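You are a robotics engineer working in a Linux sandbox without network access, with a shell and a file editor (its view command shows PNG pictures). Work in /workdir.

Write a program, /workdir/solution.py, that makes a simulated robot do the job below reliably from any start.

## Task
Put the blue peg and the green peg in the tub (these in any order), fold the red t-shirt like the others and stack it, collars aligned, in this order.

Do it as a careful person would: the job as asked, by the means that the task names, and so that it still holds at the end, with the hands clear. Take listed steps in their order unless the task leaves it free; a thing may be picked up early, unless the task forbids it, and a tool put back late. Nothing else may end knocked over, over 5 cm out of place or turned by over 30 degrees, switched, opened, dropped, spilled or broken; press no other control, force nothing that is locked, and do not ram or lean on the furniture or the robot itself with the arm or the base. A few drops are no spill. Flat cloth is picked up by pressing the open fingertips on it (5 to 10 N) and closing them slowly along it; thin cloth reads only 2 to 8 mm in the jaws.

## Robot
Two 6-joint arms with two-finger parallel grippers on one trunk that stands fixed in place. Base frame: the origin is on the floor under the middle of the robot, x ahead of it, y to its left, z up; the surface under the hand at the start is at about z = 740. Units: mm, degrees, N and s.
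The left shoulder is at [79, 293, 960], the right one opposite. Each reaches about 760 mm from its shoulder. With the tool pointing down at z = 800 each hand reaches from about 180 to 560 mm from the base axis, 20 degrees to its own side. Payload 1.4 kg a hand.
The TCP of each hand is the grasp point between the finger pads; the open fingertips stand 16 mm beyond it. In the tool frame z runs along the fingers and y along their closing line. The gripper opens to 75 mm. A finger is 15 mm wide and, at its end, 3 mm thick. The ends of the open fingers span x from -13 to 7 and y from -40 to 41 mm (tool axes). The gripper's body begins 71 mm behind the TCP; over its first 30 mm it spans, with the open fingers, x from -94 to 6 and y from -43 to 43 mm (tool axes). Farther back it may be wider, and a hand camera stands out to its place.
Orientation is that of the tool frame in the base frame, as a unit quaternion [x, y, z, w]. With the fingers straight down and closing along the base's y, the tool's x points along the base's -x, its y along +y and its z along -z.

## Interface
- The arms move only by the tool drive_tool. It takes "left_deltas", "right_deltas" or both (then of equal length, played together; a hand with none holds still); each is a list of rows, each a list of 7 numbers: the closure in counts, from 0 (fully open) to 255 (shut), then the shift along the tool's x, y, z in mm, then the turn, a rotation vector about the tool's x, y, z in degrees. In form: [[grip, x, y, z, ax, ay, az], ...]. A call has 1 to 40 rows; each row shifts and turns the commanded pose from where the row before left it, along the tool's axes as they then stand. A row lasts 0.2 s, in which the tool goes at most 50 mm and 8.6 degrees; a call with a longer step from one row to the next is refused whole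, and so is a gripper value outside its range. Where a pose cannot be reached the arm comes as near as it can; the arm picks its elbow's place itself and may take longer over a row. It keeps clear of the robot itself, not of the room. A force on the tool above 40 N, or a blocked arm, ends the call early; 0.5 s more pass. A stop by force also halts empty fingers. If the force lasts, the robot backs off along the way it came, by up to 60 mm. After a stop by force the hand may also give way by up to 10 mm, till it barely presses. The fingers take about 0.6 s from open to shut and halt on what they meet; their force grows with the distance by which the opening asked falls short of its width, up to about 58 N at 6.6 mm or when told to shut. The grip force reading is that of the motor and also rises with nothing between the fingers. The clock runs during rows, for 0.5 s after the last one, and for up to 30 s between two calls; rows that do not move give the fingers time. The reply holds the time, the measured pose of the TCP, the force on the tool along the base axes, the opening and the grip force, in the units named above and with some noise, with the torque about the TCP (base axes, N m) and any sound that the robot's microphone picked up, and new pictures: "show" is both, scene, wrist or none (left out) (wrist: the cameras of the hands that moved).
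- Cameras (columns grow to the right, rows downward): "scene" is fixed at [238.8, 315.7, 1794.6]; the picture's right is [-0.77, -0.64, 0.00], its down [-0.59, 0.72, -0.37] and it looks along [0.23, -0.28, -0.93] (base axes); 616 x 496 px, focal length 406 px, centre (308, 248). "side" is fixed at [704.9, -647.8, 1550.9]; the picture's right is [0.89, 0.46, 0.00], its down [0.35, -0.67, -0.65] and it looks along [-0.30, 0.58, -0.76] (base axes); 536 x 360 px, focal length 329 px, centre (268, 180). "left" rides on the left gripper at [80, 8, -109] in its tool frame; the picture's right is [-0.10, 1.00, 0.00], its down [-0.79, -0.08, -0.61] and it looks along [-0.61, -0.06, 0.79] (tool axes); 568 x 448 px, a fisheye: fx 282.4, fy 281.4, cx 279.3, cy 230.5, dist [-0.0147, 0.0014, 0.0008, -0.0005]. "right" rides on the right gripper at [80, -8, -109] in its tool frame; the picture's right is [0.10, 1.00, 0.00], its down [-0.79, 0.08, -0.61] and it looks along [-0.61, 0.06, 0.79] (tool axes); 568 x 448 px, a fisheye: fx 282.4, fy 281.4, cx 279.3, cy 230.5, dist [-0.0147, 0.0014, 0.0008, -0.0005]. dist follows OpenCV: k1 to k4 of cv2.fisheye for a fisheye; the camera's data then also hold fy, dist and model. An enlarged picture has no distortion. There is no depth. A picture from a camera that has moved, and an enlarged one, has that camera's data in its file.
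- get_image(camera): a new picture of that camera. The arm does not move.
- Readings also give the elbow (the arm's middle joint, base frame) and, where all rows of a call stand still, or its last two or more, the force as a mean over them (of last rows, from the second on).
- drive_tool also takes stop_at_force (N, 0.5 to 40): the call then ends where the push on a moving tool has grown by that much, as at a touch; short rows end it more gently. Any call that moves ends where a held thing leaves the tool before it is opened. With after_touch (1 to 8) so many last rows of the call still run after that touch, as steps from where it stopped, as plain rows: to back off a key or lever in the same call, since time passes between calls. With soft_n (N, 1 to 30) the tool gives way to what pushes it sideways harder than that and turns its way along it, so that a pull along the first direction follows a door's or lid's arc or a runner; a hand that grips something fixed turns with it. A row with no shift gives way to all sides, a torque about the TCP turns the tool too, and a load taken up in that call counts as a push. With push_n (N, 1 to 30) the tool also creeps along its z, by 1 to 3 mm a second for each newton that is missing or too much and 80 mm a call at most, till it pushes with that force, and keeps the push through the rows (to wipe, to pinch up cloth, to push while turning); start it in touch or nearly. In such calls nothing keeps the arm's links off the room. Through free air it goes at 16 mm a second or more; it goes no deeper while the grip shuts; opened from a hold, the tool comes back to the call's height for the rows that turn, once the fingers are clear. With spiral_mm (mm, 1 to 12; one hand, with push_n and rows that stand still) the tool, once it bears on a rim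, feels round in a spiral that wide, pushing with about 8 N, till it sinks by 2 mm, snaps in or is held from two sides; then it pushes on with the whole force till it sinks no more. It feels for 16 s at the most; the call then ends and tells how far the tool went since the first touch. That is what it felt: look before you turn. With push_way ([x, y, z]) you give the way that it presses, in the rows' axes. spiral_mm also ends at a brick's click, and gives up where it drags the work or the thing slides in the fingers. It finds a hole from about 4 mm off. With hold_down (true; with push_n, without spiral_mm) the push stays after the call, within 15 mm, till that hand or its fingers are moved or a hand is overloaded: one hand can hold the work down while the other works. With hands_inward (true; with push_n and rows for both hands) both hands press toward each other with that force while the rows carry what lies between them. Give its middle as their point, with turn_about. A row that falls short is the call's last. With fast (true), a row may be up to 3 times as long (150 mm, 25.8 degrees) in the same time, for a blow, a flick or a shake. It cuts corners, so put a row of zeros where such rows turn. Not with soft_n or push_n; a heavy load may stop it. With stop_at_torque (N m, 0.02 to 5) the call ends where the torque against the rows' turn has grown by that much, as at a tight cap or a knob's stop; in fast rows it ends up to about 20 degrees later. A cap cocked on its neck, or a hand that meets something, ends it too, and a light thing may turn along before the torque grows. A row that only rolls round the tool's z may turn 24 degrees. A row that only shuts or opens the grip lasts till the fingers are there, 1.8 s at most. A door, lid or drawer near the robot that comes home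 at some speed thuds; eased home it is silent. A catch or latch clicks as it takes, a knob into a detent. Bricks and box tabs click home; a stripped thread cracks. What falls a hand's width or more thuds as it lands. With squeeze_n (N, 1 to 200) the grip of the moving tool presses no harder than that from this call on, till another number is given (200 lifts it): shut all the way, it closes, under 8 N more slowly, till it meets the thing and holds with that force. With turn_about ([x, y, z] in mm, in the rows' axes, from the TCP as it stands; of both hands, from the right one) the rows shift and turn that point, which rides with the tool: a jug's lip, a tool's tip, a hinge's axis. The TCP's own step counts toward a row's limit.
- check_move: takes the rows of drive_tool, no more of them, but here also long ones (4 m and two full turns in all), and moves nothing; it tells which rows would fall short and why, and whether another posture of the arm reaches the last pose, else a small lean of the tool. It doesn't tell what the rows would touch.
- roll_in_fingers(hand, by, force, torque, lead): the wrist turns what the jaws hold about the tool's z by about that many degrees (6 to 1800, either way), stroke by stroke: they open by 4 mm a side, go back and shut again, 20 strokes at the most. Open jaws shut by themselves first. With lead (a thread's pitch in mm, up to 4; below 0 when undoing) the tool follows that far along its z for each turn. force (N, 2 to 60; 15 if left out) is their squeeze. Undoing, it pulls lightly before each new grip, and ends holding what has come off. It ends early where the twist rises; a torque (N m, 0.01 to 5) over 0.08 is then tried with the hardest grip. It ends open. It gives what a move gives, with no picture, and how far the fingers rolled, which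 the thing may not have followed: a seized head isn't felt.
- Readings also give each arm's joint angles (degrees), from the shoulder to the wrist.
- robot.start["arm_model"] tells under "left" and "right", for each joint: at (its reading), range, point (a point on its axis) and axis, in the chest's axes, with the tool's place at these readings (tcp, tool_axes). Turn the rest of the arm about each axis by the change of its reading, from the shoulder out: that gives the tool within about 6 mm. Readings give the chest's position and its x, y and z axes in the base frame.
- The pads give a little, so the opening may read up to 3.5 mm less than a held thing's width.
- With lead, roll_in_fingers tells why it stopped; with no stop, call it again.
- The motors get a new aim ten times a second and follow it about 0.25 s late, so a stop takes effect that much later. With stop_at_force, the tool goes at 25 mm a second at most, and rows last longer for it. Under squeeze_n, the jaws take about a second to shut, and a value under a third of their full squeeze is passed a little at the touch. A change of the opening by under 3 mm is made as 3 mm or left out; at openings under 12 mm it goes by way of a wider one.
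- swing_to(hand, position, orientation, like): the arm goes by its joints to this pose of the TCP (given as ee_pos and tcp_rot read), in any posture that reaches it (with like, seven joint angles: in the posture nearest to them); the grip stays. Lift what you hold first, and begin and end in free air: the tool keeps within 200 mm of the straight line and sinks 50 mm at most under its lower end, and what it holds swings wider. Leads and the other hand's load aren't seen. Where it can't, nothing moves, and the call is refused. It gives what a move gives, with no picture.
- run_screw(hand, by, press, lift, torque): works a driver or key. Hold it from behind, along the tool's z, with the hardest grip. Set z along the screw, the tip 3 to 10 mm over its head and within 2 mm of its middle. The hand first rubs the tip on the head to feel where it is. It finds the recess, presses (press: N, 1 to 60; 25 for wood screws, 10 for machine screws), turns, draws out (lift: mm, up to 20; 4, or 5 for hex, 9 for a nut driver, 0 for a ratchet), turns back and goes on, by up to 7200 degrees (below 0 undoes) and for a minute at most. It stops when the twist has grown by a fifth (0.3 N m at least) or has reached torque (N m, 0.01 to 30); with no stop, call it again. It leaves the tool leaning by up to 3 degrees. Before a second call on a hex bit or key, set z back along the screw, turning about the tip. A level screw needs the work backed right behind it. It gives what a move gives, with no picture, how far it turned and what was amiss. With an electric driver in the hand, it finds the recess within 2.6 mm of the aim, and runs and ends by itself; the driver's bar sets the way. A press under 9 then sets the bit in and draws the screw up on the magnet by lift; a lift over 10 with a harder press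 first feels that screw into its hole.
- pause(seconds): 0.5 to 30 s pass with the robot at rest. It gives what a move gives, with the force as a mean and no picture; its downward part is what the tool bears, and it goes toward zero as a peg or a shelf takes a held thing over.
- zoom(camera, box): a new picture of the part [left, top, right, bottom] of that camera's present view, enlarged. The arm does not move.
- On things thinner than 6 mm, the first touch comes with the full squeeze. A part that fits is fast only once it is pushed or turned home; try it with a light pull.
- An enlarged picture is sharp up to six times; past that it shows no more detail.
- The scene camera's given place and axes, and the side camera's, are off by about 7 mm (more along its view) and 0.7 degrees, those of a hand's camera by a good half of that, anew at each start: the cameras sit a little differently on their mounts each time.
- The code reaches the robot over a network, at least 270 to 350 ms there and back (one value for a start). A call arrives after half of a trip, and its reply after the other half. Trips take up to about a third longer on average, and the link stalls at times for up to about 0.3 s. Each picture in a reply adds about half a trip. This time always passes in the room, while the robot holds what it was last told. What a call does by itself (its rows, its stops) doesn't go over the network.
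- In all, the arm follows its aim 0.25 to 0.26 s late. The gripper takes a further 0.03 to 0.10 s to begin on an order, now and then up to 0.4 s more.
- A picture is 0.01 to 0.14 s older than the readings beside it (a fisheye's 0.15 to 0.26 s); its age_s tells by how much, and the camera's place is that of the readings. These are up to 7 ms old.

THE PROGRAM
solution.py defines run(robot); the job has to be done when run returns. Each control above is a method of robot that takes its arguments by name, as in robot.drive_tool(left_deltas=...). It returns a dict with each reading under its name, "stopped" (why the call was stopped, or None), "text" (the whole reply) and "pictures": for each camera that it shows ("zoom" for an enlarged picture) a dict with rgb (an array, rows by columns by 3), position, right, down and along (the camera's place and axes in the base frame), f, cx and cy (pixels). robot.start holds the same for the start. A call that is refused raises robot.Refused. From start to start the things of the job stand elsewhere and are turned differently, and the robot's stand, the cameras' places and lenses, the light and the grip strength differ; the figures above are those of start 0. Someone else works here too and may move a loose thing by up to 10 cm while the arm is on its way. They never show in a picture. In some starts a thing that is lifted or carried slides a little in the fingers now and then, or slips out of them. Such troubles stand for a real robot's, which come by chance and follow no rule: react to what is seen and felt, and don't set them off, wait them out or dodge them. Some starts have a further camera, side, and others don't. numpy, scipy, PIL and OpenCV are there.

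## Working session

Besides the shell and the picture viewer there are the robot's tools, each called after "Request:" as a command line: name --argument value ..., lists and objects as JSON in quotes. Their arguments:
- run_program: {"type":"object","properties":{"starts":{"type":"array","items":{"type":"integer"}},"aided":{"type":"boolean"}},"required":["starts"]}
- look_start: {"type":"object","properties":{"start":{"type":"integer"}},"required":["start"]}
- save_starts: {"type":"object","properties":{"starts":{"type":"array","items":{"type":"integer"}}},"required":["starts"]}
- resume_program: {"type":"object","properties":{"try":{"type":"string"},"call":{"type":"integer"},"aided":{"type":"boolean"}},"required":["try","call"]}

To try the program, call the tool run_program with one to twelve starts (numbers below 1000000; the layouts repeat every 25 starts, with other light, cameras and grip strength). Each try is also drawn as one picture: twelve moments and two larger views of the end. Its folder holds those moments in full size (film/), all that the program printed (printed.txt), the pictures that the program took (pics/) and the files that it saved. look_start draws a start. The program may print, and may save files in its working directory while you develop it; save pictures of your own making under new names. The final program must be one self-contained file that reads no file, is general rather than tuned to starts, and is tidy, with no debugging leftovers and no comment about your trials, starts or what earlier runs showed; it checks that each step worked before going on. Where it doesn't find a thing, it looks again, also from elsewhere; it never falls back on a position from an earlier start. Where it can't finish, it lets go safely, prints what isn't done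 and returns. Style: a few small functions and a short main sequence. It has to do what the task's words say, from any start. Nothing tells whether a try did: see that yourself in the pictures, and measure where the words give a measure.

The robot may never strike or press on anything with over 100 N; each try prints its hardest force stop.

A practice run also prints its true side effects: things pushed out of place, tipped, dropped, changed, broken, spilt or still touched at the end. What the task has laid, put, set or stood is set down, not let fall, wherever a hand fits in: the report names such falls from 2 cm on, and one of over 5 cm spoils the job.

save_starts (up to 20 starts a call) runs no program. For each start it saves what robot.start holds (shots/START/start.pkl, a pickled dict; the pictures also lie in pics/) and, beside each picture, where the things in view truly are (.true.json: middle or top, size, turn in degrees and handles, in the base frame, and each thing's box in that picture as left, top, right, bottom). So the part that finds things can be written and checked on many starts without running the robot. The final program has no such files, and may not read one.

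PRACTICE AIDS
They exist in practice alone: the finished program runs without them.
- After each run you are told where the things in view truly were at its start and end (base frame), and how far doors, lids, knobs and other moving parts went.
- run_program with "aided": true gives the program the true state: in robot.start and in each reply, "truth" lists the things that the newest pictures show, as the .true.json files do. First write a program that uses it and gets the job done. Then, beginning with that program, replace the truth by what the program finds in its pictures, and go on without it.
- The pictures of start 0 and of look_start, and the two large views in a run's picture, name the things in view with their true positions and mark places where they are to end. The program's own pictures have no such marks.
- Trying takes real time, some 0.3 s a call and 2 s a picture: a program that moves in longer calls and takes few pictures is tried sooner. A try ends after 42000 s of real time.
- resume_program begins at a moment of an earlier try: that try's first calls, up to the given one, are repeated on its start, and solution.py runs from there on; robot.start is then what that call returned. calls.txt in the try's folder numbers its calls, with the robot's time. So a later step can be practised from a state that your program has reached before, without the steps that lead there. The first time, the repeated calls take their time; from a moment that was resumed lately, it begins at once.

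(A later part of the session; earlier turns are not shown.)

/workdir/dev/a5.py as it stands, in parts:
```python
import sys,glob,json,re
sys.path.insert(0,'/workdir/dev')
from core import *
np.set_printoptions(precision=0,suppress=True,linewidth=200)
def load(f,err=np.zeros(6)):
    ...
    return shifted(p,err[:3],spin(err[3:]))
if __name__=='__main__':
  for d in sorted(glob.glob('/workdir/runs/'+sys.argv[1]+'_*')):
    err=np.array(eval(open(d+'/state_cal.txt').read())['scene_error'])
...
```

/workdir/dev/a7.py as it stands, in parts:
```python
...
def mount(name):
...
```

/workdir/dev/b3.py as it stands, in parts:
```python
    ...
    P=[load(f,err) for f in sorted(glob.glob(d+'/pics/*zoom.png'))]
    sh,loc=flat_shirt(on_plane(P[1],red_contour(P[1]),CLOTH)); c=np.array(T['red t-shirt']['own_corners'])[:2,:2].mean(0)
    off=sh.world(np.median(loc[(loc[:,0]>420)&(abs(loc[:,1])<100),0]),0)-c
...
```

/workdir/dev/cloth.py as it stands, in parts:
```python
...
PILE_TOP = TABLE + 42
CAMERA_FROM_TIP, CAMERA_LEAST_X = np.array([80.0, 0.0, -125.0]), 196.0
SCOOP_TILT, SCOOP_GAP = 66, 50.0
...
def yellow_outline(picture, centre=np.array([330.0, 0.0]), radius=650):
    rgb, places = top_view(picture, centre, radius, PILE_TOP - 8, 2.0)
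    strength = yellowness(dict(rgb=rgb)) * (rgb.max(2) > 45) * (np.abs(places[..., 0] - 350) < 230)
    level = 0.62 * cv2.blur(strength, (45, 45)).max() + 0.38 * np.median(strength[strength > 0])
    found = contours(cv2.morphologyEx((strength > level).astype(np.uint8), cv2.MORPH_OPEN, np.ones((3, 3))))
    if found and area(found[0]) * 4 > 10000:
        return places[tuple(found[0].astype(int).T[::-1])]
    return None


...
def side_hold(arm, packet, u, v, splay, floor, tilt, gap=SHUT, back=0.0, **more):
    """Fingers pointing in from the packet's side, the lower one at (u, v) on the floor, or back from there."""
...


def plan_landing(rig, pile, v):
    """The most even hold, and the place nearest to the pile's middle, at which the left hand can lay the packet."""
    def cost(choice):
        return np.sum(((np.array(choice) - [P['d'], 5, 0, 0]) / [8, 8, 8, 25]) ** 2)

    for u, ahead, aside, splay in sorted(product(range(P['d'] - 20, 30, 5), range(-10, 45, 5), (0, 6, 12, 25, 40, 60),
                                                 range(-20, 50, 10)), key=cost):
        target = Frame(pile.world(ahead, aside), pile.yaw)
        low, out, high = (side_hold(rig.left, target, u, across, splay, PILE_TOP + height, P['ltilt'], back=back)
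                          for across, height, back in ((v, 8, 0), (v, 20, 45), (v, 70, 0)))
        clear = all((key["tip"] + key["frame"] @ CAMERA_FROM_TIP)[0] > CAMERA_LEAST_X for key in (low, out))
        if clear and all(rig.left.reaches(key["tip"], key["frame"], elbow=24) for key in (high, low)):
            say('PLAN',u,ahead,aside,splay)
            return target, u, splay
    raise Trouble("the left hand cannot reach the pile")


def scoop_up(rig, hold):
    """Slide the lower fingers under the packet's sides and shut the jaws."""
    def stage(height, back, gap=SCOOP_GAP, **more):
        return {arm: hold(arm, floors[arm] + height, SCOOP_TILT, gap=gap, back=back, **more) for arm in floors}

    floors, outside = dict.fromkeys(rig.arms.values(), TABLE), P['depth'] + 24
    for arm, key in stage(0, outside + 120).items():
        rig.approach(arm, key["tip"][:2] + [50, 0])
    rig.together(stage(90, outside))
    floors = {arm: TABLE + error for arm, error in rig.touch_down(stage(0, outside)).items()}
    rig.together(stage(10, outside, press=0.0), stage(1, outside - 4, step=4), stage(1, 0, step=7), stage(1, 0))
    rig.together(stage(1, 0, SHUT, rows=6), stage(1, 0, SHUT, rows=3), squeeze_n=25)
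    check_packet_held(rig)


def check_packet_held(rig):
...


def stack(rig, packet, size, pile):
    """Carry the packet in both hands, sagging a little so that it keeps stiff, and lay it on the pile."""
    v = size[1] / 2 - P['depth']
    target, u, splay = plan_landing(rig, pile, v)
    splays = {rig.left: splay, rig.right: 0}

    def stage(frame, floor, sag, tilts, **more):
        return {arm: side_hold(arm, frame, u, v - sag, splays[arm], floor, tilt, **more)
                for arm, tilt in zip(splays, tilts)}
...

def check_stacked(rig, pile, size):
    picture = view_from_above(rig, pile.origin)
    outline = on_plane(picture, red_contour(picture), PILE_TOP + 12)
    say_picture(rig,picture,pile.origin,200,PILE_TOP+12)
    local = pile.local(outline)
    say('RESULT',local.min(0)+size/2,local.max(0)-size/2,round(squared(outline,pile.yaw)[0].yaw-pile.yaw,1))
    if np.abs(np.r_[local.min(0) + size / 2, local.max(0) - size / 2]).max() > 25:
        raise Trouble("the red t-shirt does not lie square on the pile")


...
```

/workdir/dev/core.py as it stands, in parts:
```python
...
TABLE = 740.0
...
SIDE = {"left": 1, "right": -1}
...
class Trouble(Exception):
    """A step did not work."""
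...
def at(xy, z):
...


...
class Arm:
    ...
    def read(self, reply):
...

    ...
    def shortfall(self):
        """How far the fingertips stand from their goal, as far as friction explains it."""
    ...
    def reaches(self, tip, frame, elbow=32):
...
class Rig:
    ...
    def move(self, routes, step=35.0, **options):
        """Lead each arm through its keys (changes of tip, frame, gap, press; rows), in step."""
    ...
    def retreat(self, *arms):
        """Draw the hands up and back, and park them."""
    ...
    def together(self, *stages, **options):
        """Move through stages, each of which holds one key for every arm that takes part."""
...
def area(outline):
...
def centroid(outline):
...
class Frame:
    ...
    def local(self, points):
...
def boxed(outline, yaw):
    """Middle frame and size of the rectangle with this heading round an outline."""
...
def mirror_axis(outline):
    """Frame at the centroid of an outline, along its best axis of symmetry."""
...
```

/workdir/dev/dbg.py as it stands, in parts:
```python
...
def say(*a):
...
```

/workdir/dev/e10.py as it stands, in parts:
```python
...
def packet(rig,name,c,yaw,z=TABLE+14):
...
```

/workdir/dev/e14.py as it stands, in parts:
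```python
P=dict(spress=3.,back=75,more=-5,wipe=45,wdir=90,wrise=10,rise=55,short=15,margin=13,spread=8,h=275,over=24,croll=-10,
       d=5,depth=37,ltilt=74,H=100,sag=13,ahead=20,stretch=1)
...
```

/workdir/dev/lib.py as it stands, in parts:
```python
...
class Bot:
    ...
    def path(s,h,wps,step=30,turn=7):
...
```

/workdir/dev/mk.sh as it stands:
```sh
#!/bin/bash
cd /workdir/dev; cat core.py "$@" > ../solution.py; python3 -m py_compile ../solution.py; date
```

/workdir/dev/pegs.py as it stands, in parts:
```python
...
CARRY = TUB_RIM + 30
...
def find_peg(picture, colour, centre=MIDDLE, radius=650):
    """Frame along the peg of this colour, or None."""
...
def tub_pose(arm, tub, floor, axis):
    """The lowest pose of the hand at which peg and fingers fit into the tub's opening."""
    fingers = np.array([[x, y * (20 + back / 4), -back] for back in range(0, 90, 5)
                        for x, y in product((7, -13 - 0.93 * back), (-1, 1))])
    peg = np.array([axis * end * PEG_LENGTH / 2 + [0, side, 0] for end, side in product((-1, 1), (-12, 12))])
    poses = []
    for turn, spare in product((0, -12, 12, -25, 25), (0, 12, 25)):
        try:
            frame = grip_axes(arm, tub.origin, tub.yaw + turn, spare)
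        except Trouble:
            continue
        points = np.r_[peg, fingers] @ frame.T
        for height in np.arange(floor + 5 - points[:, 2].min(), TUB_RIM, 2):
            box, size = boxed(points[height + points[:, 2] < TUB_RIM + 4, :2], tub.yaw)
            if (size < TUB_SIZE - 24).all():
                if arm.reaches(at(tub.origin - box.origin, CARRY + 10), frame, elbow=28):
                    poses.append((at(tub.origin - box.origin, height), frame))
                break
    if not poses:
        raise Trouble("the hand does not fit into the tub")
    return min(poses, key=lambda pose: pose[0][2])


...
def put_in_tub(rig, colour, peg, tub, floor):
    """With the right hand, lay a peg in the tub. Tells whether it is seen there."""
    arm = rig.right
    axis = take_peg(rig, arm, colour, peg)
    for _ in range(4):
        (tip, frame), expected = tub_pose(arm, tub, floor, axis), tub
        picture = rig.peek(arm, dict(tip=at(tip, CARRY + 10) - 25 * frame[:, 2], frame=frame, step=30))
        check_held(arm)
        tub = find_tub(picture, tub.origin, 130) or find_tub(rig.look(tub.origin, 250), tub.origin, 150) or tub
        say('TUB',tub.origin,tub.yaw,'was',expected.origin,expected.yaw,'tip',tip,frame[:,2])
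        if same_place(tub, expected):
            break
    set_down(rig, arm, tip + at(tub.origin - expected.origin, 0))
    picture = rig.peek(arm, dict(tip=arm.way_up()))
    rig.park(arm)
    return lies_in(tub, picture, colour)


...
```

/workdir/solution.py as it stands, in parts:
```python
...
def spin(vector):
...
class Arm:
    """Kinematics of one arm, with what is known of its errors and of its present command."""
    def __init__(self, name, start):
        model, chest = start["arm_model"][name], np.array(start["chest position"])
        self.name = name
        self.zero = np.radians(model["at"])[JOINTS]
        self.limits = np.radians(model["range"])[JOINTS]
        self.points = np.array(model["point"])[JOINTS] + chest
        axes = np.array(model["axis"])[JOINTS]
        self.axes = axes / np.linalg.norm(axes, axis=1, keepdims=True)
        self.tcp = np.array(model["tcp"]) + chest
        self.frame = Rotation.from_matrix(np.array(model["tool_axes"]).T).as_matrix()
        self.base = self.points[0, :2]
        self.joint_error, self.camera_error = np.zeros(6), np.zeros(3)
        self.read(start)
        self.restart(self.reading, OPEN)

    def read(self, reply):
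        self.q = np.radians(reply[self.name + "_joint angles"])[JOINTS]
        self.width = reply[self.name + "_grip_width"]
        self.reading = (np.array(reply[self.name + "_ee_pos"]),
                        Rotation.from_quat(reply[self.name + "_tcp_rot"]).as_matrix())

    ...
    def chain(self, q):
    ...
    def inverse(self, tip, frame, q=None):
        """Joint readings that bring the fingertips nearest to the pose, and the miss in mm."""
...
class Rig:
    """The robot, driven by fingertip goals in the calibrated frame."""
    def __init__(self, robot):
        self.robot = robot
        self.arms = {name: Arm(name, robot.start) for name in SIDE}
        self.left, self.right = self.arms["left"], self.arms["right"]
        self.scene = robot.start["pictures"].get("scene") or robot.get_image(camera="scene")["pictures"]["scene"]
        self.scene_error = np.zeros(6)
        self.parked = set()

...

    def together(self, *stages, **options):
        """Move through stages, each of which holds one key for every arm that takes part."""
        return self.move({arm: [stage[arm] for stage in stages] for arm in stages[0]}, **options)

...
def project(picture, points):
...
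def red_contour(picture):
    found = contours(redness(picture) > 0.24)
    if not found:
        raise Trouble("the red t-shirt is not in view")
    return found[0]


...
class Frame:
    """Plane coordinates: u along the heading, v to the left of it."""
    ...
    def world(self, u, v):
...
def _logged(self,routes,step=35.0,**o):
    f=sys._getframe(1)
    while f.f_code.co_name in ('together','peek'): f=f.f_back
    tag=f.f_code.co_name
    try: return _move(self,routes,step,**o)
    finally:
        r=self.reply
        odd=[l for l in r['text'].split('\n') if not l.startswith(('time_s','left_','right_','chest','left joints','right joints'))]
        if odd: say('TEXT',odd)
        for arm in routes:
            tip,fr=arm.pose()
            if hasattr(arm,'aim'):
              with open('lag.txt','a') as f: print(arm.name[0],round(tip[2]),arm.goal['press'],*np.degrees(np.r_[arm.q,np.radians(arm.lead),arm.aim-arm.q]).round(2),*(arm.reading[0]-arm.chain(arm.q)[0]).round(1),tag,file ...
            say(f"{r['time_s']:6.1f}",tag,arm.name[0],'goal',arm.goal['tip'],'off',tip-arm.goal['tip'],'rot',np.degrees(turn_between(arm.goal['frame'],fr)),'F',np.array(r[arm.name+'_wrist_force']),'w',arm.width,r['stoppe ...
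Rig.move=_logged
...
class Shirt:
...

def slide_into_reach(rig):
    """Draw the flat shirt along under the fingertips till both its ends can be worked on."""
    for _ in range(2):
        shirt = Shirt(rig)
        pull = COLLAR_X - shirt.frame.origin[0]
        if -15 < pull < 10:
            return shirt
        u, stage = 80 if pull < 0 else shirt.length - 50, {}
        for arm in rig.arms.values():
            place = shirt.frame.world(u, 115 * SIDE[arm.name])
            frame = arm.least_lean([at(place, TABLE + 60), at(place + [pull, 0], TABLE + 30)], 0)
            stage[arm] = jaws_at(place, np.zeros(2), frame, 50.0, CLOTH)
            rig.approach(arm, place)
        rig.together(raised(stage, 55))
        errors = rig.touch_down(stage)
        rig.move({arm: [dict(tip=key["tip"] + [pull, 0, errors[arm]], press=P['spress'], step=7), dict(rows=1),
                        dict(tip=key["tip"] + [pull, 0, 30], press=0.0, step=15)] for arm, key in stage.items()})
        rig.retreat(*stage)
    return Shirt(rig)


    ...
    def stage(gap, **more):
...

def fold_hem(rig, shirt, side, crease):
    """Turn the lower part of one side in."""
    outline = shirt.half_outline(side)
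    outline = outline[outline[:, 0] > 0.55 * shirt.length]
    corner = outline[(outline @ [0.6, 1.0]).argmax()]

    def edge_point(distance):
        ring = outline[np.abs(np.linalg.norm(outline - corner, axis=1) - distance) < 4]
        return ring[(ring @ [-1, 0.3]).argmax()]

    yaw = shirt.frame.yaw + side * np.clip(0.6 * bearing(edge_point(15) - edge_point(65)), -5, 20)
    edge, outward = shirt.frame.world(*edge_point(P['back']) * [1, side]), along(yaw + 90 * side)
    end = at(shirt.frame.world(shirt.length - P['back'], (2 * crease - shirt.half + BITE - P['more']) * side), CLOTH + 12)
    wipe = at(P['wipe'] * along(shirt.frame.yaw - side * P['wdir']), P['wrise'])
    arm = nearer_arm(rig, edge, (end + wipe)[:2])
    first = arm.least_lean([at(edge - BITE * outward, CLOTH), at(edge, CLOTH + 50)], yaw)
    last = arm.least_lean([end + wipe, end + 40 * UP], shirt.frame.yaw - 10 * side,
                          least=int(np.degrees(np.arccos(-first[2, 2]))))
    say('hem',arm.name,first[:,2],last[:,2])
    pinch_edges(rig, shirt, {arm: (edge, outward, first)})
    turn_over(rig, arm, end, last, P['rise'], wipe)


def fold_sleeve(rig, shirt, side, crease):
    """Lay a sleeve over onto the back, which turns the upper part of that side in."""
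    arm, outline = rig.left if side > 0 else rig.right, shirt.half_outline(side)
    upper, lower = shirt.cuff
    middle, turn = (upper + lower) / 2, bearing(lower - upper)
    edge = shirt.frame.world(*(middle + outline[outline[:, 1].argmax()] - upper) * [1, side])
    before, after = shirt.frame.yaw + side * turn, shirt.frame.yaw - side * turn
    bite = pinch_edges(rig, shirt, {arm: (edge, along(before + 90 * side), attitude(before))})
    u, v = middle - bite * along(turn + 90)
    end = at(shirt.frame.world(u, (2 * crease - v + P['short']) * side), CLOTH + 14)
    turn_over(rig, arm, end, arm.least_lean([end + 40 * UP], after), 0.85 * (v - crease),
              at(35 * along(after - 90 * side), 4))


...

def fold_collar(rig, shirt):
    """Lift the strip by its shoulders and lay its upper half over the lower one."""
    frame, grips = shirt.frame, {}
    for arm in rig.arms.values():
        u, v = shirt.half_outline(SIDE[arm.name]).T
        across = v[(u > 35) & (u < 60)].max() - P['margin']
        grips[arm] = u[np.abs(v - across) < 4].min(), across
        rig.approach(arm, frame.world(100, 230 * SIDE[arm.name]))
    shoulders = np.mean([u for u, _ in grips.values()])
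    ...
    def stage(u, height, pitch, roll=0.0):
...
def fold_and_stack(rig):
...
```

```bash
cd /workdir/dev; cat > mock.py <<'E'
import sys,os,pickle,json,importlib.util,traceback,copy
import numpy as np,cv2
from scipy.spatial.transform import Rotation
def load_solution():
    sp=importlib.util.spec_from_file_location('sol','/workdir/solution.py'); S=importlib.util.module_from_spec(sp); sp.loader.exec_module(S); return S
FLAT=np.array([(0,55),(22,125),(35,165),(111,256),(199,200),(185,164),(443,163)],float)
def side_poly(stage):
    return [FLAT,np.array([(0,55),(22,125),(100,196),(160,232),(220,170),(280,105),(340,88),(443,80)]),np.array([(0,55),(22,96),(160,90),(443,79)])][stage]
YEL=np.array([(100,0),(112,50),(92,92),(-110,85)],float); YEL=np.r_[YEL,YEL[:0:-1]*[1,-1]]
class Mock:
    class Refused(Exception): pass
    def __init__(s,S,n,shirt=None,pile=None):
        s.S=S; s.start=pickle.load(open(f'/workdir/shots/{n}/start.pkl','rb')); s.arms={k:S.Arm(k,s.start) for k in S.SIDE}
        s.cmd={k:a.reading for k,a in s.arms.items()}; s.w=dict(left=75.,right=75.); s.t=0; s.shirt=shirt; s.pile=pile; s.stage={1:0,-1:0}; s.poly=None; s.warn=set(); s.cache={}
        s.mount={}
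        for k,a in s.arms.items():
            p=s.start['pictures'][k]; t,R=a.reading; s.mount[k]=(R.T@(p['position']-t),{x:R.T@np.array(p[x]) for x in('right','down','along')})
    def polygon(s):
        if s.poly is not None: return s.poly
        return s.shirt.origin+np.r_[[[12,0]],side_poly(s.stage[1]),side_poly(s.stage[-1])[::-1]*[1,-1]]@s.shirt.axes
    def render(s,p):
        S=s.S; im=np.zeros(p['rgb'].shape,np.uint8); im[:]=(140,128,112)
        for poly,z,c in ((s.pile.origin+YEL@s.pile.axes,774,(220,190,60)),(s.polygon(),getattr(s,'z',744),(170,55,60))):
            d=np.concatenate([np.linspace(a,b,30) for a,b in zip(poly,np.roll(poly,-1,0))]); cv2.fillPoly(im,[np.clip(S.project(p,np.c_[d,np.full(len(d),z)]),-5000,5000).round().astype(np.int32)],c)
        return dict(p,rgb=im)
    def reply(s,show=None,hands=()):
        r=dict(stopped=None,text='',time_s=s.t,pictures={})
        for k,a in s.arms.items():
            t,R=a.chain(a.q)[:2]; j=np.zeros(7); j[s.S.JOINTS]=np.degrees(a.q)
            r.update({k+'_joint angles':j,k+'_grip_width':s.w[k],k+'_ee_pos':t,k+'_tcp_rot':Rotation.from_matrix(R).as_quat(),k+'_wrist_force':[0,0,0]})
            if show and k in hands: r['pictures'][k]=s.render(dict(s.start['pictures'][k],position=t+R@s.mount[k][0],**{x:R@v for x,v in s.mount[k][1].items()}))
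        return r
    def goto(s,k,t,R,seed):
        a=s.arms[k]; s.cmd[k]=(t,R); a.q,miss=a.inverse(t+R@s.S.FINGERTIP,R,a.q if seed else None); tip=t+R@s.S.FINGERTIP; cam=tip+R@[80,0,-125]
        who=[f.name for f in traceback.extract_stack() if f.filename.endswith('solution.py') and f.name not in('play','move','_logged','together','peek','swing')][-2:]
        if miss>2: s.warn.add(f'{k} miss {who}')
        if abs(cam[1])<450 and cam[0]<186 and cam[2]<885: s.warn.add(f'{k} camera {who}')
        if abs(tip[1])<450 and tip[2]<850 and tip[0]<170+60*abs(R[0,1])**.5: s.warn.add(f'{k} tip {who}')
    def drive_tool(s,left_deltas=None,right_deltas=None,show=None,**o):
        hands=[]
        for k,rows in (('left',left_deltas),('right',right_deltas)):
            if not rows: continue
            hands.append(k); assert len(rows)<=40
            for g,*d in rows:
                assert np.linalg.norm(d[:3])<=50 and np.linalg.norm(d[3:])<=8.6 and 0<=g<=255
                t,R=s.cmd[k]; s.goto(k,t+R@d[:3],R@s.S.spin(np.radians(d[3:])),True); s.w[k]=max(7,75*(1-g/255))
        s.t+=0.8+0.2*len(left_deltas or right_deltas); return s.reply(show,hands)
    def swing_to(s,hand,position,orientation):
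        s.goto(hand,np.array(position),Rotation.from_quat(orientation).as_matrix(),False); s.t+=2; return s.reply()
    def zoom(s,camera,box):
        p=s.start['pictures']['scene']; k=616/max(box[2]-box[0],box[3]-box[1])
        return dict(pictures=dict(zoom=s.render(dict(p,f=p['f']*k,cx=(p['cx']-box[0])*k,cy=(p['cy']-box[1])*k,rgb=np.zeros((int((box[3]-box[1])*k),int((box[2]-box[0])*k),3))))))
def trial(n,shirt,pile):
    S=load_solution(); S.FRICTION_LAG*=0; S.LAG_PER_REACH*=0; S.STEADY_SAG*=0; S.STIFFNESS*=1e6
    m=Mock(S,n,S.Frame(shirt[:2],shirt[2]),S.Frame(pile[:2],pile[2])); log=[]
    S.say=lambda *a: log.append(' '.join(map(str,a))); S.say_picture=S.dump=lambda *a,**k:None
    if hasattr(S,'_move'): S.Rig.move=S._move
    def after(name,fn):
        f=getattr(S,name)
        def g(*a,**k): r=f(*a,**k); fn(*a); return r
        setattr(S,name,g)
    def hem(rig,sh,side,*a): m.stage[side]=1; m.shirt.origin[0]+=9
    def slv(rig,sh,side,*a): m.stage[side]=2
    after('fold_hem',hem); after('fold_sleeve',slv)
    td=S.Rig.touch_down
    def touch(rig,stage):
        who=[f.name for f in traceback.extract_stack()]
        if 'slide_into_reach' in who: m.shirt.origin[0]=S.COLLAR_X
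        if 'fold_collar' in who: m.poly=m.shirt.origin+np.array([(50,90),(242,80),(242,-80),(50,-90)])@m.shirt.axes
        return td(rig,stage)
    S.Rig.touch_down=touch
    def col(*a): m.poly=m.shirt.world(140,0)+YEL@m.shirt.axes*1.03; m.z=754
    def stk(*a): m.poly=m.pile.origin+YEL@m.pile.axes*1.03; m.z=794
    after('fold_collar',col); after('stack',stk)
    rig=S.Rig(m)
    try: S.fold_and_stack(rig)
    except Exception: log.append('FAILED '+traceback.format_exc()[-500:])
    return log,m.warn
PILES=[(339,-402,4),(276,-421,-1),(298,-392,3),(355,-392,20),(289,-352,10),(272,-333,-2),(347,-464,-20),(319,-392,0),(291,-449,12),(311,-453,-2),(342,-431,6),(327,-391,11),(290,-488,23)]
if __name__=='__main__':
    import re; os.chdir('/tmp')
    for n in map(int,sys.argv[2:] or range(13)):
        T={t['name']:t for t in json.load(open(f'/workdir/shots/{n}/pics/000_scene.true.json'))['things']}['red t-shirt']
        nk=np.array(T['neck'][:2]); h=np.array(T['own_corners'])[:2,:2].mean(0); yaw=np.degrees(np.arctan2(*(h-nk)[::-1]))
        log,warn=trial(n,(nk[0]-12,nk[1],yaw),PILES[n]); print('==',n,warn or '')
        for l in log:
            if re.search(sys.argv[1],l): print('  ',l)
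E
time python3 mock.py . 0 2>&1 | cut -c1-200
```

```text
== 0 
   FAILED /workdir/solution.py", line 1149, in fold_and_stack
    _, size = find_pile(rig)
              ~~~~~~~~~^^^^^
  File "/workdir/solution.py", line 1037, in find_pile
    place = centroid(rig.find(yellow_outline, "the pile"))
                     ~~~~~~~~^^^^^^^^^^^^^^^^^^^^^^^^^^^^
  File "/workdir/solution.py", line 307, in find
    if found := finder(picture):
       ^^^^^^^^^^^^^^^^^^^^^^^^
ValueError: The truth value of an array with more than one element is ambiguous. Use a.any() or a.all()

real	0m0.916s
user	0m0.682s
sys	0m0.112s
```

```bash
cd /workdir/dev; sed -i 's/            if found := finder(picture):/            if (found := finder(picture)) is not None:/' core.py; ./mk.sh dbg.py pegs.py cloth.py e14.py; time python3 mock.py . 0 2>&1 | cut -c1-200; wc -l core.py pegs.py cloth.py
```

```text
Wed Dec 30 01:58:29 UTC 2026
== 0 
   PILE hand [ 339.1 -402.1] 4.0 [221.5 184. ] [-1.4  0.2]
   PILE [ 339.  -402.3]
   SHIRT [228.8  17. ] -0.6 443 163 [111.9 255.9] [199.3 199.9]
   SHIRT [202.6  17. ] -0.6 444 163 [111.9 256. ] [199.4 200.5]
   hem right [ 0.2  0.  -1. ] [ 0.4  0.1 -0.9]
   unmoved 417 1.0
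   LOOK [211.3  17. ] -0.6 [169 246 227 163 164 163 163 163] [138 196 230 173 108  88  83  81]
   unmoved 585 1.2
   LOOK [211.3  17.3] -0.6 [168 245 228 164 163 163 163 163] [95 92 90 88 84 83 80 79]
   hem left [ 0.2 -0.  -1. ] [ 0.4 -0.1 -0.9]
   unmoved 481 0.8
   LOOK [220.3  17.4] -0.6 [139 196 231 174 108  89  83  81] [95 92 90 87 85 83 80 79]
   unmoved 576 0.6
   LOOK [220.3  17.2] -0.6 [95 93 90 87 85 83 81 80] [95 92 90 88 84 83 80 79]
   shoulders [13.1 82.7 14.  82.4]
   unmoved 418 1.5
   unmoved 416 2.3
   crease 21.511884976965717
   PILE hand [ 339.1 -402.1] 4.0 [221.5 184. ] [-1.4  0.2]
   PILE [ 339.  -402.3]
   PACKET [361.9  14.8] -0.2 [230.1 189.7] fill 0.92
   PLAN 5 5 0 0
   tilts (74, 27) over [20. -0.]
   RESULT [0.4 1.5] [ 0.5 -0.1] 0.1
  525 core.py
  206 pegs.py
  372 cloth.py
 1103 total
real	0m2.686s
user	0m2.285s
sys	0m0.138s
```

```bash
cd /workdir/dev; python3 mock.py 'hem |PLAN|tilts|FAILED|TROUBLE' 2>&1 | cut -c1-200; cat > b4.py <<'E'
import sys,glob,json,pickle,os
from mock import *
from a5 import load
S=load_solution(); S.say=lambda *a:None
# yellow finder on real pictures
for n in range(13):
    st=pickle.load(open(f'/workdir/shots/{n}/start.pkl','rb')); o=S.yellow_outline(st['pictures']['scene']); 
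    print(n,None if o is None else (S.centroid(o)-PILES[n][:2],round(S.area(o))),[(c,(lambda f:None if f is None else f.origin)(S.find_peg(st['pictures']['scene'],c))) for c in('blue','green')])
for d in sorted(glob.glob('/workdir/runs/01[24]_*')):
    n=int(d.split('start')[1])%25; p=load(sorted(glob.glob(d+'/pics/*zoom.png'))[1]); o=S.yellow_outline(p)
    print(d[-12:],None if o is None else (S.centroid(o)-PILES[n][:2],round(S.area(o))),end=' ')
    if '014' in d and os.path.exists(d+'/o1.png'):
        p=load(sorted(glob.glob(d+'/pics/*right.png'))[-1]); o=S.yellow_outline(p,np.array(PILES[n][:2]),260); f,size=S.boxed(o,S.mirror_axis(o).yaw); print(f.origin,f.yaw,size,f.local(S.centroid(o)),end='')
    print()
# tub poses
for n in range(13):
    T={t['name']:t for t in json.load(open(f'/workdir/shots/{n}/pics/000_scene.true.json'))['things']}; t=T['peg tub']; a=S.Arm('right',st)
    try: tip,fr=S.tub_pose(a,S.Frame(t['top'][:2],t['yaw']),744,np.array([1.,0,0])); print(n,tip,fr[:,2],a.reaches(S.at(tip,S.CARRY+10)-25*fr[:,2],fr,22))
    except S.Trouble as e: print(n,e)
E
python3 b4.py
```

```text
== 0 
   hem right [ 0.2  0.  -1. ] [ 0.4  0.1 -0.9]
   hem left [ 0.2 -0.  -1. ] [ 0.4 -0.1 -0.9]
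   PLAN 5 5 0 0
   tilts (74, 27) over [20. -0.]
== 1 
   hem left [ 0.2  0.  -1. ] [ 0.4 -0.  -0.9]
   hem right [ 0.2  0.  -1. ] [ 0.4  0.1 -0.9]
   PLAN 5 5 0 0
   tilts (74, 33) over [20. -0.]
== 2 
   hem right [ 0.3  0.  -1. ] [ 0.4  0.1 -0.9]
   hem left [ 0.2  0.  -1. ] [ 0.4 -0.  -0.9]
   PLAN 5 5 0 0
   tilts (74, 36) over [0. 0.]
== 3 
   hem left [ 0.2  0.  -1. ] [ 0.4 -0.  -0.9]
   hem right [ 0.2  0.  -1. ] [ 0.4  0.1 -0.9]
   PLAN 5 5 0 0
   tilts (74, 21) over [10.  0.]
== 4 
   hem left [ 0.6  0.1 -0.8] [ 0.6  0.2 -0.8]
   hem left [ 0.1  0.  -1. ] [ 0.2 -0.  -1. ]
   PLAN 5 5 0 -10
   tilts (74, 39) over [0. 0.]
== 5 
   hem left [ 0.6  0.1 -0.8] [ 0.6  0.2 -0.8]
   hem left [ 0.1  0.  -1. ] [ 0.2 -0.  -1. ]
   PLAN 5 5 0 0
   tilts (74, 48) over [20. -0.]
== 6 
   hem right [ 0.3  0.  -1. ] [ 0.4  0.1 -0.9]
   hem left [ 0.2  0.  -1. ] [ 0.4 -0.1 -0.9]
   PLAN 0 0 12 40
   tilts (74, 36) over [-0. 10.]
   FAILED ^^^^^^^^^^^^^^^^^^^^^^^^^^^^^^^^^^^^^^^^^^^^^^^^^^^^^^^^^^^^^^^
               for arm, key in stage.items()})
               ^^^^^^^^^^^^^^^^^^^^^^^^^^^^^^^
  File "/workdir/solution.py", line 209, in move
    poses = {arm: arm.commands(goals[arm]) for arm in routes}
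                  ~~~~~~~~~~~~^^^^^^^^^^^^
  File "/workdir/solution.py", line 163, in commands
    raise Trouble(f"the {self.name} hand cannot reach {goal['tip'].round()}")
sol.Trouble: the left hand cannot reach [327. 116. 788.]

== 7 
   hem right [ 0.3  0.  -0.9] [ 0.5  0.1 -0.9]
   hem left [ 0.2  0.  -1. ] [ 0.3 -0.  -0.9]
   PLAN 5 5 0 0
   tilts (74, 33) over [20.  0.]
== 8 
   hem right [ 0.3  0.  -1. ] [ 0.4  0.1 -0.9]
   hem left [ 0.2  0.  -1. ] [ 0.4 -0.  -0.9]
   PLAN 5 5 0 -10
   tilts (74, 24) over [20.  0.]
== 9 
   hem right [ 0.2 -0.  -1. ] [ 0.4  0.1 -0.9]
   hem left [ 0.2 -0.  -1. ] [ 0.4 -0.1 -0.9]
   PLAN 5 5 0 10
   tilts (74, 27) over [0. 0.]
== 10 
   hem right [ 0.3  0.  -1. ] [ 0.4  0.1 -0.9]
   hem left [ 0.2  0.  -1. ] [ 0.4 -0.  -0.9]
   PLAN 5 5 0 0
   tilts (74, 21) over [10.  0.]
== 11 
   hem right [ 0.3  0.  -1. ] [ 0.5  0.1 -0.9]
   hem left [ 0.2  0.  -1. ] [ 0.3 -0.  -0.9]
   PLAN 5 5 0 0
   tilts (74, 27) over [20.  0.]
== 12 
   hem left [ 0.3 -0.  -0.9] [ 0.5 -0.1 -0.8]
   hem right [ 0.2  0.  -1. ] [ 0.3  0.1 -1. ]
   PLAN 25 25 0 -10
   tilts (74, 15) over [20. 10.]
   FAILED [arm] for stage in stages] for arm in stages[0]}, **options)
           ~~~~~~~~~^^^^^^^^^^^^^^^^^^^^^^^^^^^^^^^^^^^^^^^^^^^^^^^^^^^^^^^^^^^^^^^^^^^^^^^^^
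  File "/workdir/solution.py", line 209, in move
    poses = {arm: arm.commands(goals[arm]) for arm in routes}
                  ~~~~~~~~~~~~^^^^^^^^^^^^
  File "/workdir/solution.py", line 163, in commands
    raise Trouble(f"the {self.name} hand cannot reach {goal['tip'].round()}")
sol.Trouble: the left hand cannot reach [ 322. -426.  844.]

0 (array([-65.5,  37.4]), 15696) [('blue', array([421.2, 406.6])), ('green', array([550.9, 416.4]))]
1 (array([7.3, 9.1]), 33858) [('blue', array([651.7, 307.9])), ('green', array([246., 252.]))]
2 (array([-13.9,  -7.4]), 36696) [('blue', array([593.7, 295.4])), ('green', array([231.6, 349. ]))]
3 (array([ 8.3, 12.5]), 28008) [('blue', array([473.5, 274.7])), ('green', array([448. , 353.7]))]
4 (array([ 40.6, -40.5]), 12116) [('blue', array([347.1, 367.7])), ('green', array([612.7, 409.7]))]
5 (array([16. , 16.7]), 35322) [('blue', array([535.2, 483.8])), ('green', array([315.9, 415. ]))]
6 (array([-6.2, 17.2]), 29370) [('blue', array([416. , 325.4])), ('green', array([502.6, 253.7]))]
7 (array([7.6, 0.4]), 34946) [('blue', array([387.9, 370.1])), ('green', array([478. , 387.2]))]
8 None [('blue', array([489.9, 438.6])), ('green', array([455.9, 313.8]))]
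9 (array([ 0.2, -6.2]), 36244) [('blue', array([575.8, 264. ])), ('green', array([425.4, 364.1]))]
10 (array([  0. , -11.3]), 37400) [('blue', array([416.3, 258.4])), ('green', array([566.1, 325. ]))]
11 (array([0.4, 4.6]), 34938) [('blue', array([505.9, 268.7])), ('green', array([526.6, 403.9]))]
12 None [('blue', array([469.5, 253.6])), ('green', array([367. , 259.5]))]
012_start108 (array([-3.1, 38.6]), 23920) 
012_start133 (array([14.8, 29.3]), 22410) 
012_start158 (array([-15.7,  18.8]), 28512) 
012_start183 (array([19.6, 61.8]), 11370) 
/012_start33 None 
/012_start58 (array([ 0.8, 34.7]), 24540) 
s/012_start8 (array([ 3.7, 60.1]), 12726) 
/012_start83 (array([ 6.6, 60.1]), 15544) 
s/014_start1 (array([6.7, 9.4]), 34022) 
/014_start10 (array([ -0.1, -12.7]), 37050) 
/014_start11 (array([0.2, 4.2]), 34900) 
/014_start12 (array([-16.1,  12. ]), 33812) [ 289.2 -503. ] 19.799999999999994 [214.7 180. ] [-1.7 -0.1]
s/014_start2 (array([-13.9,  -8. ]), 36510) [ 289.4 -390.9] 2.0 [210.3 173.7] [-1.5 -0.5]
s/014_start3 (array([ 8.5, 12.3]), 28052) 
s/014_start4 (array([-17.9, -18.5]), 35692) [ 296.6 -364.6] 10.799999999999994 [223.  187.5] [-0.6  0.3]
s/014_start5 (array([16.6, 16.4]), 35146) [ 257.1 -319.3] -2.799999999999997 [217.3 176.9] [-2.4  0. ]
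s/014_start6 (array([-6.1, 17.1]), 29306) 
s/014_start9 (array([-0.1, -6.9]), 36084) 
0 [ 615.  -384.2  753.3] [ 0.2 -0.  -1. ] True
1 [ 577.4 -353.8  754. ] [ 0.1 -0.  -1. ] True
2 [ 535.7 -433.7  749. ] [ 0.  0. -1.] False
3 [ 660.9 -335.8  759.6] [ 0.4 -0.  -0.9] True
4 [ 542.4 -229.6  749. ] [ 0.  0. -1.] True
5 [ 570.8 -240.9  749.7] [ 0.  0. -1.] True
6 [ 645.3 -315.6  757.5] [ 0.3 -0.  -0.9] True
7 [ 582.1 -389.   750.4] [ 0.1 -0.  -1. ] False
8 [ 551.6 -453.2  749.7] [ 0. -0. -1.] True
9 [ 626.1 -408.6  759.5] [ 0.3 -0.1 -0.9] True
10 [ 616.3 -287.3  752.5] [ 0.2  0.  -1. ] True
11 [ 720.1 -391.1  771.2] [ 0.6 -0.1 -0.8] True
12 [ 646.6 -398.   756.2] [ 0.3 -0.1 -0.9] True
```

```bash
cd /workdir/dev; cat > b5.py <<'E'
from mock import *
S=load_solution(); st=pickle.load(open('/workdir/shots/0/start.pkl','rb')); L=S.Arm('left',st)
for y in (-75,0,88):
  for splay in (-20,0,20,30,40):
    o=[]
    for tilt in (58,66):
      for fl,back in ((830,60),(740,60),(740,0),(840,0)):
        k=S.side_hold(L,S.Frame([365,y],2),0,60,splay,fl,tilt,gap=50,back=back); q,m=L.inverse(k['tip'],k['frame']); o.append(f'{np.degrees(q[3]):4.0f}/{np.degrees(q[4]):3.0f}{"!" if m>1 else " "}')
    print(y,splay,*o)
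for n,(x,y,yaw) in ((12,PILES[12]),(6,PILES[6])):
  for aside in (0,15,30,45,60):
    s=f'{n} {aside} '
    for splay in (-30,-20,-10,0,10,20,30,40):
        F=S.Frame(S.Frame([x,y],yaw).world(0,aside),yaw); us=[]
        for u in range(-30,80,5):
            K=[S.side_hold(L,F,u,v,splay,782+h,76,back=b) for v,h,b in ((59,8,0),(59,20,45),(47,45,0))]
            if all((k['tip']+k['frame']@S.CAMERA_FROM_TIP)[0]>195 for k in K) and all(L.reaches(k['tip'],k['frame'],23) for k in K): us.append(u)
        s+=f'{us[0]:4d}..{us[-1]:3d}' if us else '     -   '
    print(s)
E
python3 b5.py
```

```text
-75 -20   46/ 32    33/ 32    18/ 33    34/ 33    48/ 24    36/ 24    14/ 25    28/ 25 
-75 0    2/ 37   -15/ 37   -22/ 42    -4/ 42   -10/ 30   -27/ 30   -36/ 35   -19/ 35 
-75 20  -29/ 53   -53/ 53   -49/ 58   -27/ 58   -48/ 48   -71/ 48   -66/ 54   -44/ 54 
-75 30  -40/ 64   -66/ 64   -57/ 69   -34/ 69   -60/ 61   -86/ 61   -75/ 66   -52/ 66 
-75 40  -46/ 78   -76/ 78   -63/ 81   -38/ 81   -68/ 76   -88/ 76!  -81/ 79   -57/ 79 
0 -20   62/ 33    49/ 33    32/ 32    47/ 32    70/ 26    58/ 26    36/ 24    50/ 24 
0 0   20/ 33     3/ 33   -12/ 36     8/ 36    16/ 25    -1/ 25   -22/ 28    -3/ 28 
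0 20  -18/ 43   -43/ 43   -46/ 49   -22/ 49   -34/ 36   -59/ 35   -63/ 43   -39/ 43 
0 30  -32/ 52   -63/ 52   -59/ 59   -32/ 59   -53/ 46   -82/ 46   -77/ 54   -51/ 54 
0 40  -43/ 64   -80/ 64   -69/ 70   -38/ 70   -67/ 60   -88/ 60!  -88/ 67   -59/ 67 
88 -20   79/ 38    67/ 38    51/ 34    67/ 34    88/ 33!   79/ 33    62/ 28    76/ 28 
88 0   47/ 33    31/ 33    12/ 32    31/ 32    54/ 26    39/ 26    13/ 24    31/ 24 
88 20    9/ 34   -14/ 34   -30/ 39    -5/ 39     3/ 25   -19/ 25   -43/ 31   -19/ 31 
88 30  -10/ 38   -39/ 38   -48/ 45   -20/ 45   -23/ 30   -52/ 30   -66/ 39   -37/ 39 
88 40  -26/ 46   -63/ 46   -64/ 54   -31/ 54   -46/ 38   -83/ 38   -84/ 49   -51/ 49 
12 0      -        -        -     75.. 75     -        -        -        -   
12 15      -        -     55.. 75     -        -        -        -        -   
12 30      -     35.. 75  60.. 75     -        -        -        -        -   
12 45   15.. 70  40.. 75  70.. 75     -        -        -        -        -   
12 60   20.. 75  45.. 75  75.. 75     -        -        -        -        -   
6 0      -        -        -        -        -        -    -30..-30 -30..-15
6 15      -        -        -        -        -        -    -30..-20 -30..  0
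6 30      -        -        -        -        -        -    -30.. -5 -30.. 15
6 45      -        -        -        -        -    -30..-25 -30..  5 -30.. 25
6 60      -        -        -        -        -    -30..-15 -30.. 15 -30.. 35
```

```bash
cd /workdir/dev; python3 - <<'E'
s=open('cloth.py').read()
s=s.replace("level = 0.62 * cv2.blur(strength, (45, 45)).max() + 0.38 * np.median(strength[strength > 0])","level = (cv2.blur(strength, (45, 45)).max() + np.median(strength[strength > 0])) / 2")
a=s.index('def plan_landing'); b=s.index('def scoop_up')
s=s[:a]+'''def plan_landing(rig, pile, v):
    """The most even hold, and the place nearest to the pile's middle, at which the left hand can lay the packet."""
    def cost(choice):
        return np.sum(((np.array(choice) - [P['d'], 4, 0, 0]) / [7, 7, 16, 25]) ** 2)

    for u, ahead, aside, splay in sorted(product(range(P['d'] - 15, 25, 5), range(-6, 40, 5), range(0, 90, 8),
                                                 range(-30, 50, 10)), key=cost):
        target = Frame(pile.world(ahead, aside), pile.yaw)
        low, high = (side_hold(rig.left, target, u, v, splay, PILE_TOP + height, P['ltilt']) for height in (8, 45))
        if (low["tip"] + low["frame"] @ CAMERA_FROM_TIP)[0] > CAMERA_LEAST_X and within_reach(rig.left, high, low):
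            say('PLAN',u,ahead,aside,splay)
            return target, u, splay
    raise Trouble("the left hand cannot reach the pile")


def within_reach(arm, *keys):
    return all(arm.reaches(key["tip"], key["frame"], elbow=24) for key in keys)


'''+s[b:]
a=s.index('def stack('); b=s.index('def check_stacked')
s=s[:a]+'''def lay_off(rig, arm, hold):
    """Open a side hold, and draw the fingers out sideways."""
    opened = hold(gap=26.0, rows=3)
    rig.move({arm: [hold(step=6), opened, dict(rows=2),
                    dict(tip=opened["tip"] + [0, 52 * SIDE[arm.name], 10], step=10)]}, squeeze_n=200, show='wrist')


def stack(rig, packet, size, pile):
    """Carry the packet in both hands, sagging a little so that it keeps stiff, and lay it on the pile."""
    left, right, v = rig.left, rig.right, size[1] / 2 - P['depth']
    target, u, splay = plan_landing(rig, pile, v)
    goal = Frame(pile.world(pile.local(target.origin)[0], 0), pile.yaw)
    steep = next(tilt for tilt in range(48, -30, -3) if within_reach(
        right, side_hold(right, goal, u, v + 52, 0, PILE_TOP + 20, tilt),
        side_hold(right, goal, u + P['ahead'], v - 2 * P['sag'], 0, PILE_TOP + P['H'], tilt)))
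    first_splay = np.clip(splay, -10, 25)

    def stage(frame, floor, sag, share=1.0, **more):
        return {left: side_hold(left, frame, u, v, first_splay + (splay - first_splay) * share, floor,
                                SCOOP_TILT + (P['ltilt'] - SCOOP_TILT) * share, **more),
                right: side_hold(right, frame, u, v - 2 * sag, 0, floor, 55 + (steep - 55) * share, **more)}

    high = PILE_TOP + P['H']
    overs = (Frame(target.world(ahead, aside), target.yaw)
             for aside, ahead in product(range(0, 150, 10), range(P['ahead'], -1, -10)))
    over = next((frame for frame in overs if within_reach(left, stage(frame, high, 0)[left])), target)
    say('steep',steep,'over',target.local(over.origin))
    scoop_up(rig, lambda arm, *more, **named: side_hold(arm, packet, u, v, first_splay * (arm is left), *more, **named))
    way = [stage(Frame(packet.world(0, -P['sag']), packet.yaw), TABLE + 100, P['sag'], 0, step=12)]
    for share in (0.25, 0.5, 0.75, 1):
        frame = Frame(packet.origin + (over.origin - packet.origin) * share, packet.yaw + (over.yaw - packet.yaw) * share)
        way.append(stage(frame, high, P['sag'], share, step=25))
    rig.together(*way, show='wrist')
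    check_packet_held(rig)
    rig.together(stage(target, PILE_TOP + 45, P['sag'], step=10), stage(target, PILE_TOP + 22, P['sag'] / 3, step=6), show='wrist')
    errors = {arm: arm.shortfall()[2] for arm in (left, right)}
    rig.together({arm: stage(target, PILE_TOP + 8 + errors[arm], -P['stretch'], step=6)[arm] for arm in errors})
    for arm, frame in ((left, target), (right, goal)):
        lay_off(rig, arm, lambda **more: stage(frame, PILE_TOP + 8 + errors[arm], -P['stretch'], **more)[arm])
    rig.retreat(left, right)


'''+s[b:]
open('cloth.py','w').write(s)
E
./mk.sh dbg.py pegs.py cloth.py e14.py; python3 mock.py 'PLAN|steep|FAILED|TROUBLE' 2>&1 | cut -c1-200; python3 b4.py | grep 014_ | grep -v '[0-9]) $'
```

```text
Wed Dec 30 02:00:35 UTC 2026
== 0 
   PLAN 5 4 0 0
   steep 30 over [20. -0.]
== 1 
   PLAN 5 4 0 0
   steep 33 over [20.  0.]
== 2 
   PLAN 5 4 0 0
   steep 36 over [20.  0.]
== 3 
   PLAN 5 4 0 0
   steep 21 over [20.  0.]
== 4 
   PLAN 5 4 0 -10
   steep 39 over [20.  0.]
== 5 
   PLAN 5 4 0 0
   steep 48 over [20. -0.]
== 6 
   PLAN 0 -1 16 40
   steep 36 over [10.  0.]
== 7 
   PLAN 5 4 0 0
   steep 36 over [20.  0.]
== 8 
   PLAN 5 4 0 -10
   steep 24 over [20.  0.]
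== 9 
   PLAN 5 4 0 10
   steep 27 over [20. -0.]
== 10 
   PLAN 5 4 0 0
   steep 24 over [20.  0.]
== 11 
   PLAN 5 4 0 0
   steep 30 over [20.  0.]
== 12 
   PLAN 10 14 16 -20
   steep 18 over [20. -0.]
/014_start12 (array([-16. ,  11.5]), 34266) [ 289.6 -503.1] 19.799999999999994 [217.8 181.8] [-2.1 -0. ]
s/014_start2 (array([-14.1,  -8.6]), 37208) [ 289.8 -390.8] 2.6 [213.1 175.5] [-2.1 -0.6]
s/014_start4 (array([-18., -19.]), 36400) [ 296.3 -364.5] 10.599999999999994 [224.7 189.3] [-0.9 -0.1]
s/014_start5 (array([16.7, 15.9]), 35544) [ 257.2 -319.2] -2.599999999999997 [217.8 178.2] [-2.4  0.2]
```

```bash
cd /workdir/dev; python3 - <<'E'
s=open('pegs.py').read()
s=s.replace("arm.reaches(at(tub.origin - box.origin, CARRY + 10), frame, elbow=28)","arm.reaches(at(tub.origin - box.origin, CARRY + 20), frame, elbow=28)")
s=s.replace("dict(tip=at(tip, CARRY + 10) - 25 * frame[:, 2], frame=frame, step=30)","dict(tip=at(tip, CARRY + 20), frame=frame, step=30)")
open('pegs.py','w').write(s)
E
./mk.sh dbg.py pegs.py cloth.py e14.py; python3 b4.py | tail -13
```

```text
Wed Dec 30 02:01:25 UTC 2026
0 [ 615.  -384.2  753.3] [ 0.2 -0.  -1. ] True
1 [ 582.4 -351.3  754.2] [ 0.2 -0.  -1. ] True
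2 [ 535.7 -433.7  749. ] [ 0.  0. -1.] False
3 [ 660.9 -335.8  759.6] [ 0.4 -0.  -0.9] True
4 [ 542.4 -229.6  749. ] [ 0.  0. -1.] True
5 [ 570.8 -240.9  749.7] [ 0.  0. -1.] True
6 [ 645.3 -315.6  757.5] [ 0.3 -0.  -0.9] True
7 [ 584.5 -387.3  751.1] [ 0.1 -0.  -1. ] True
8 [ 551.6 -453.2  749.7] [ 0. -0. -1.] True
9 [ 626.1 -408.6  759.5] [ 0.3 -0.1 -0.9] True
10 [ 618.3 -287.5  753.2] [ 0.2  0.  -1. ] True
11 [ 720.1 -391.1  771.2] [ 0.6 -0.1 -0.8] True
12 [ 646.6 -398.   756.2] [ 0.3 -0.1 -0.9] True
```

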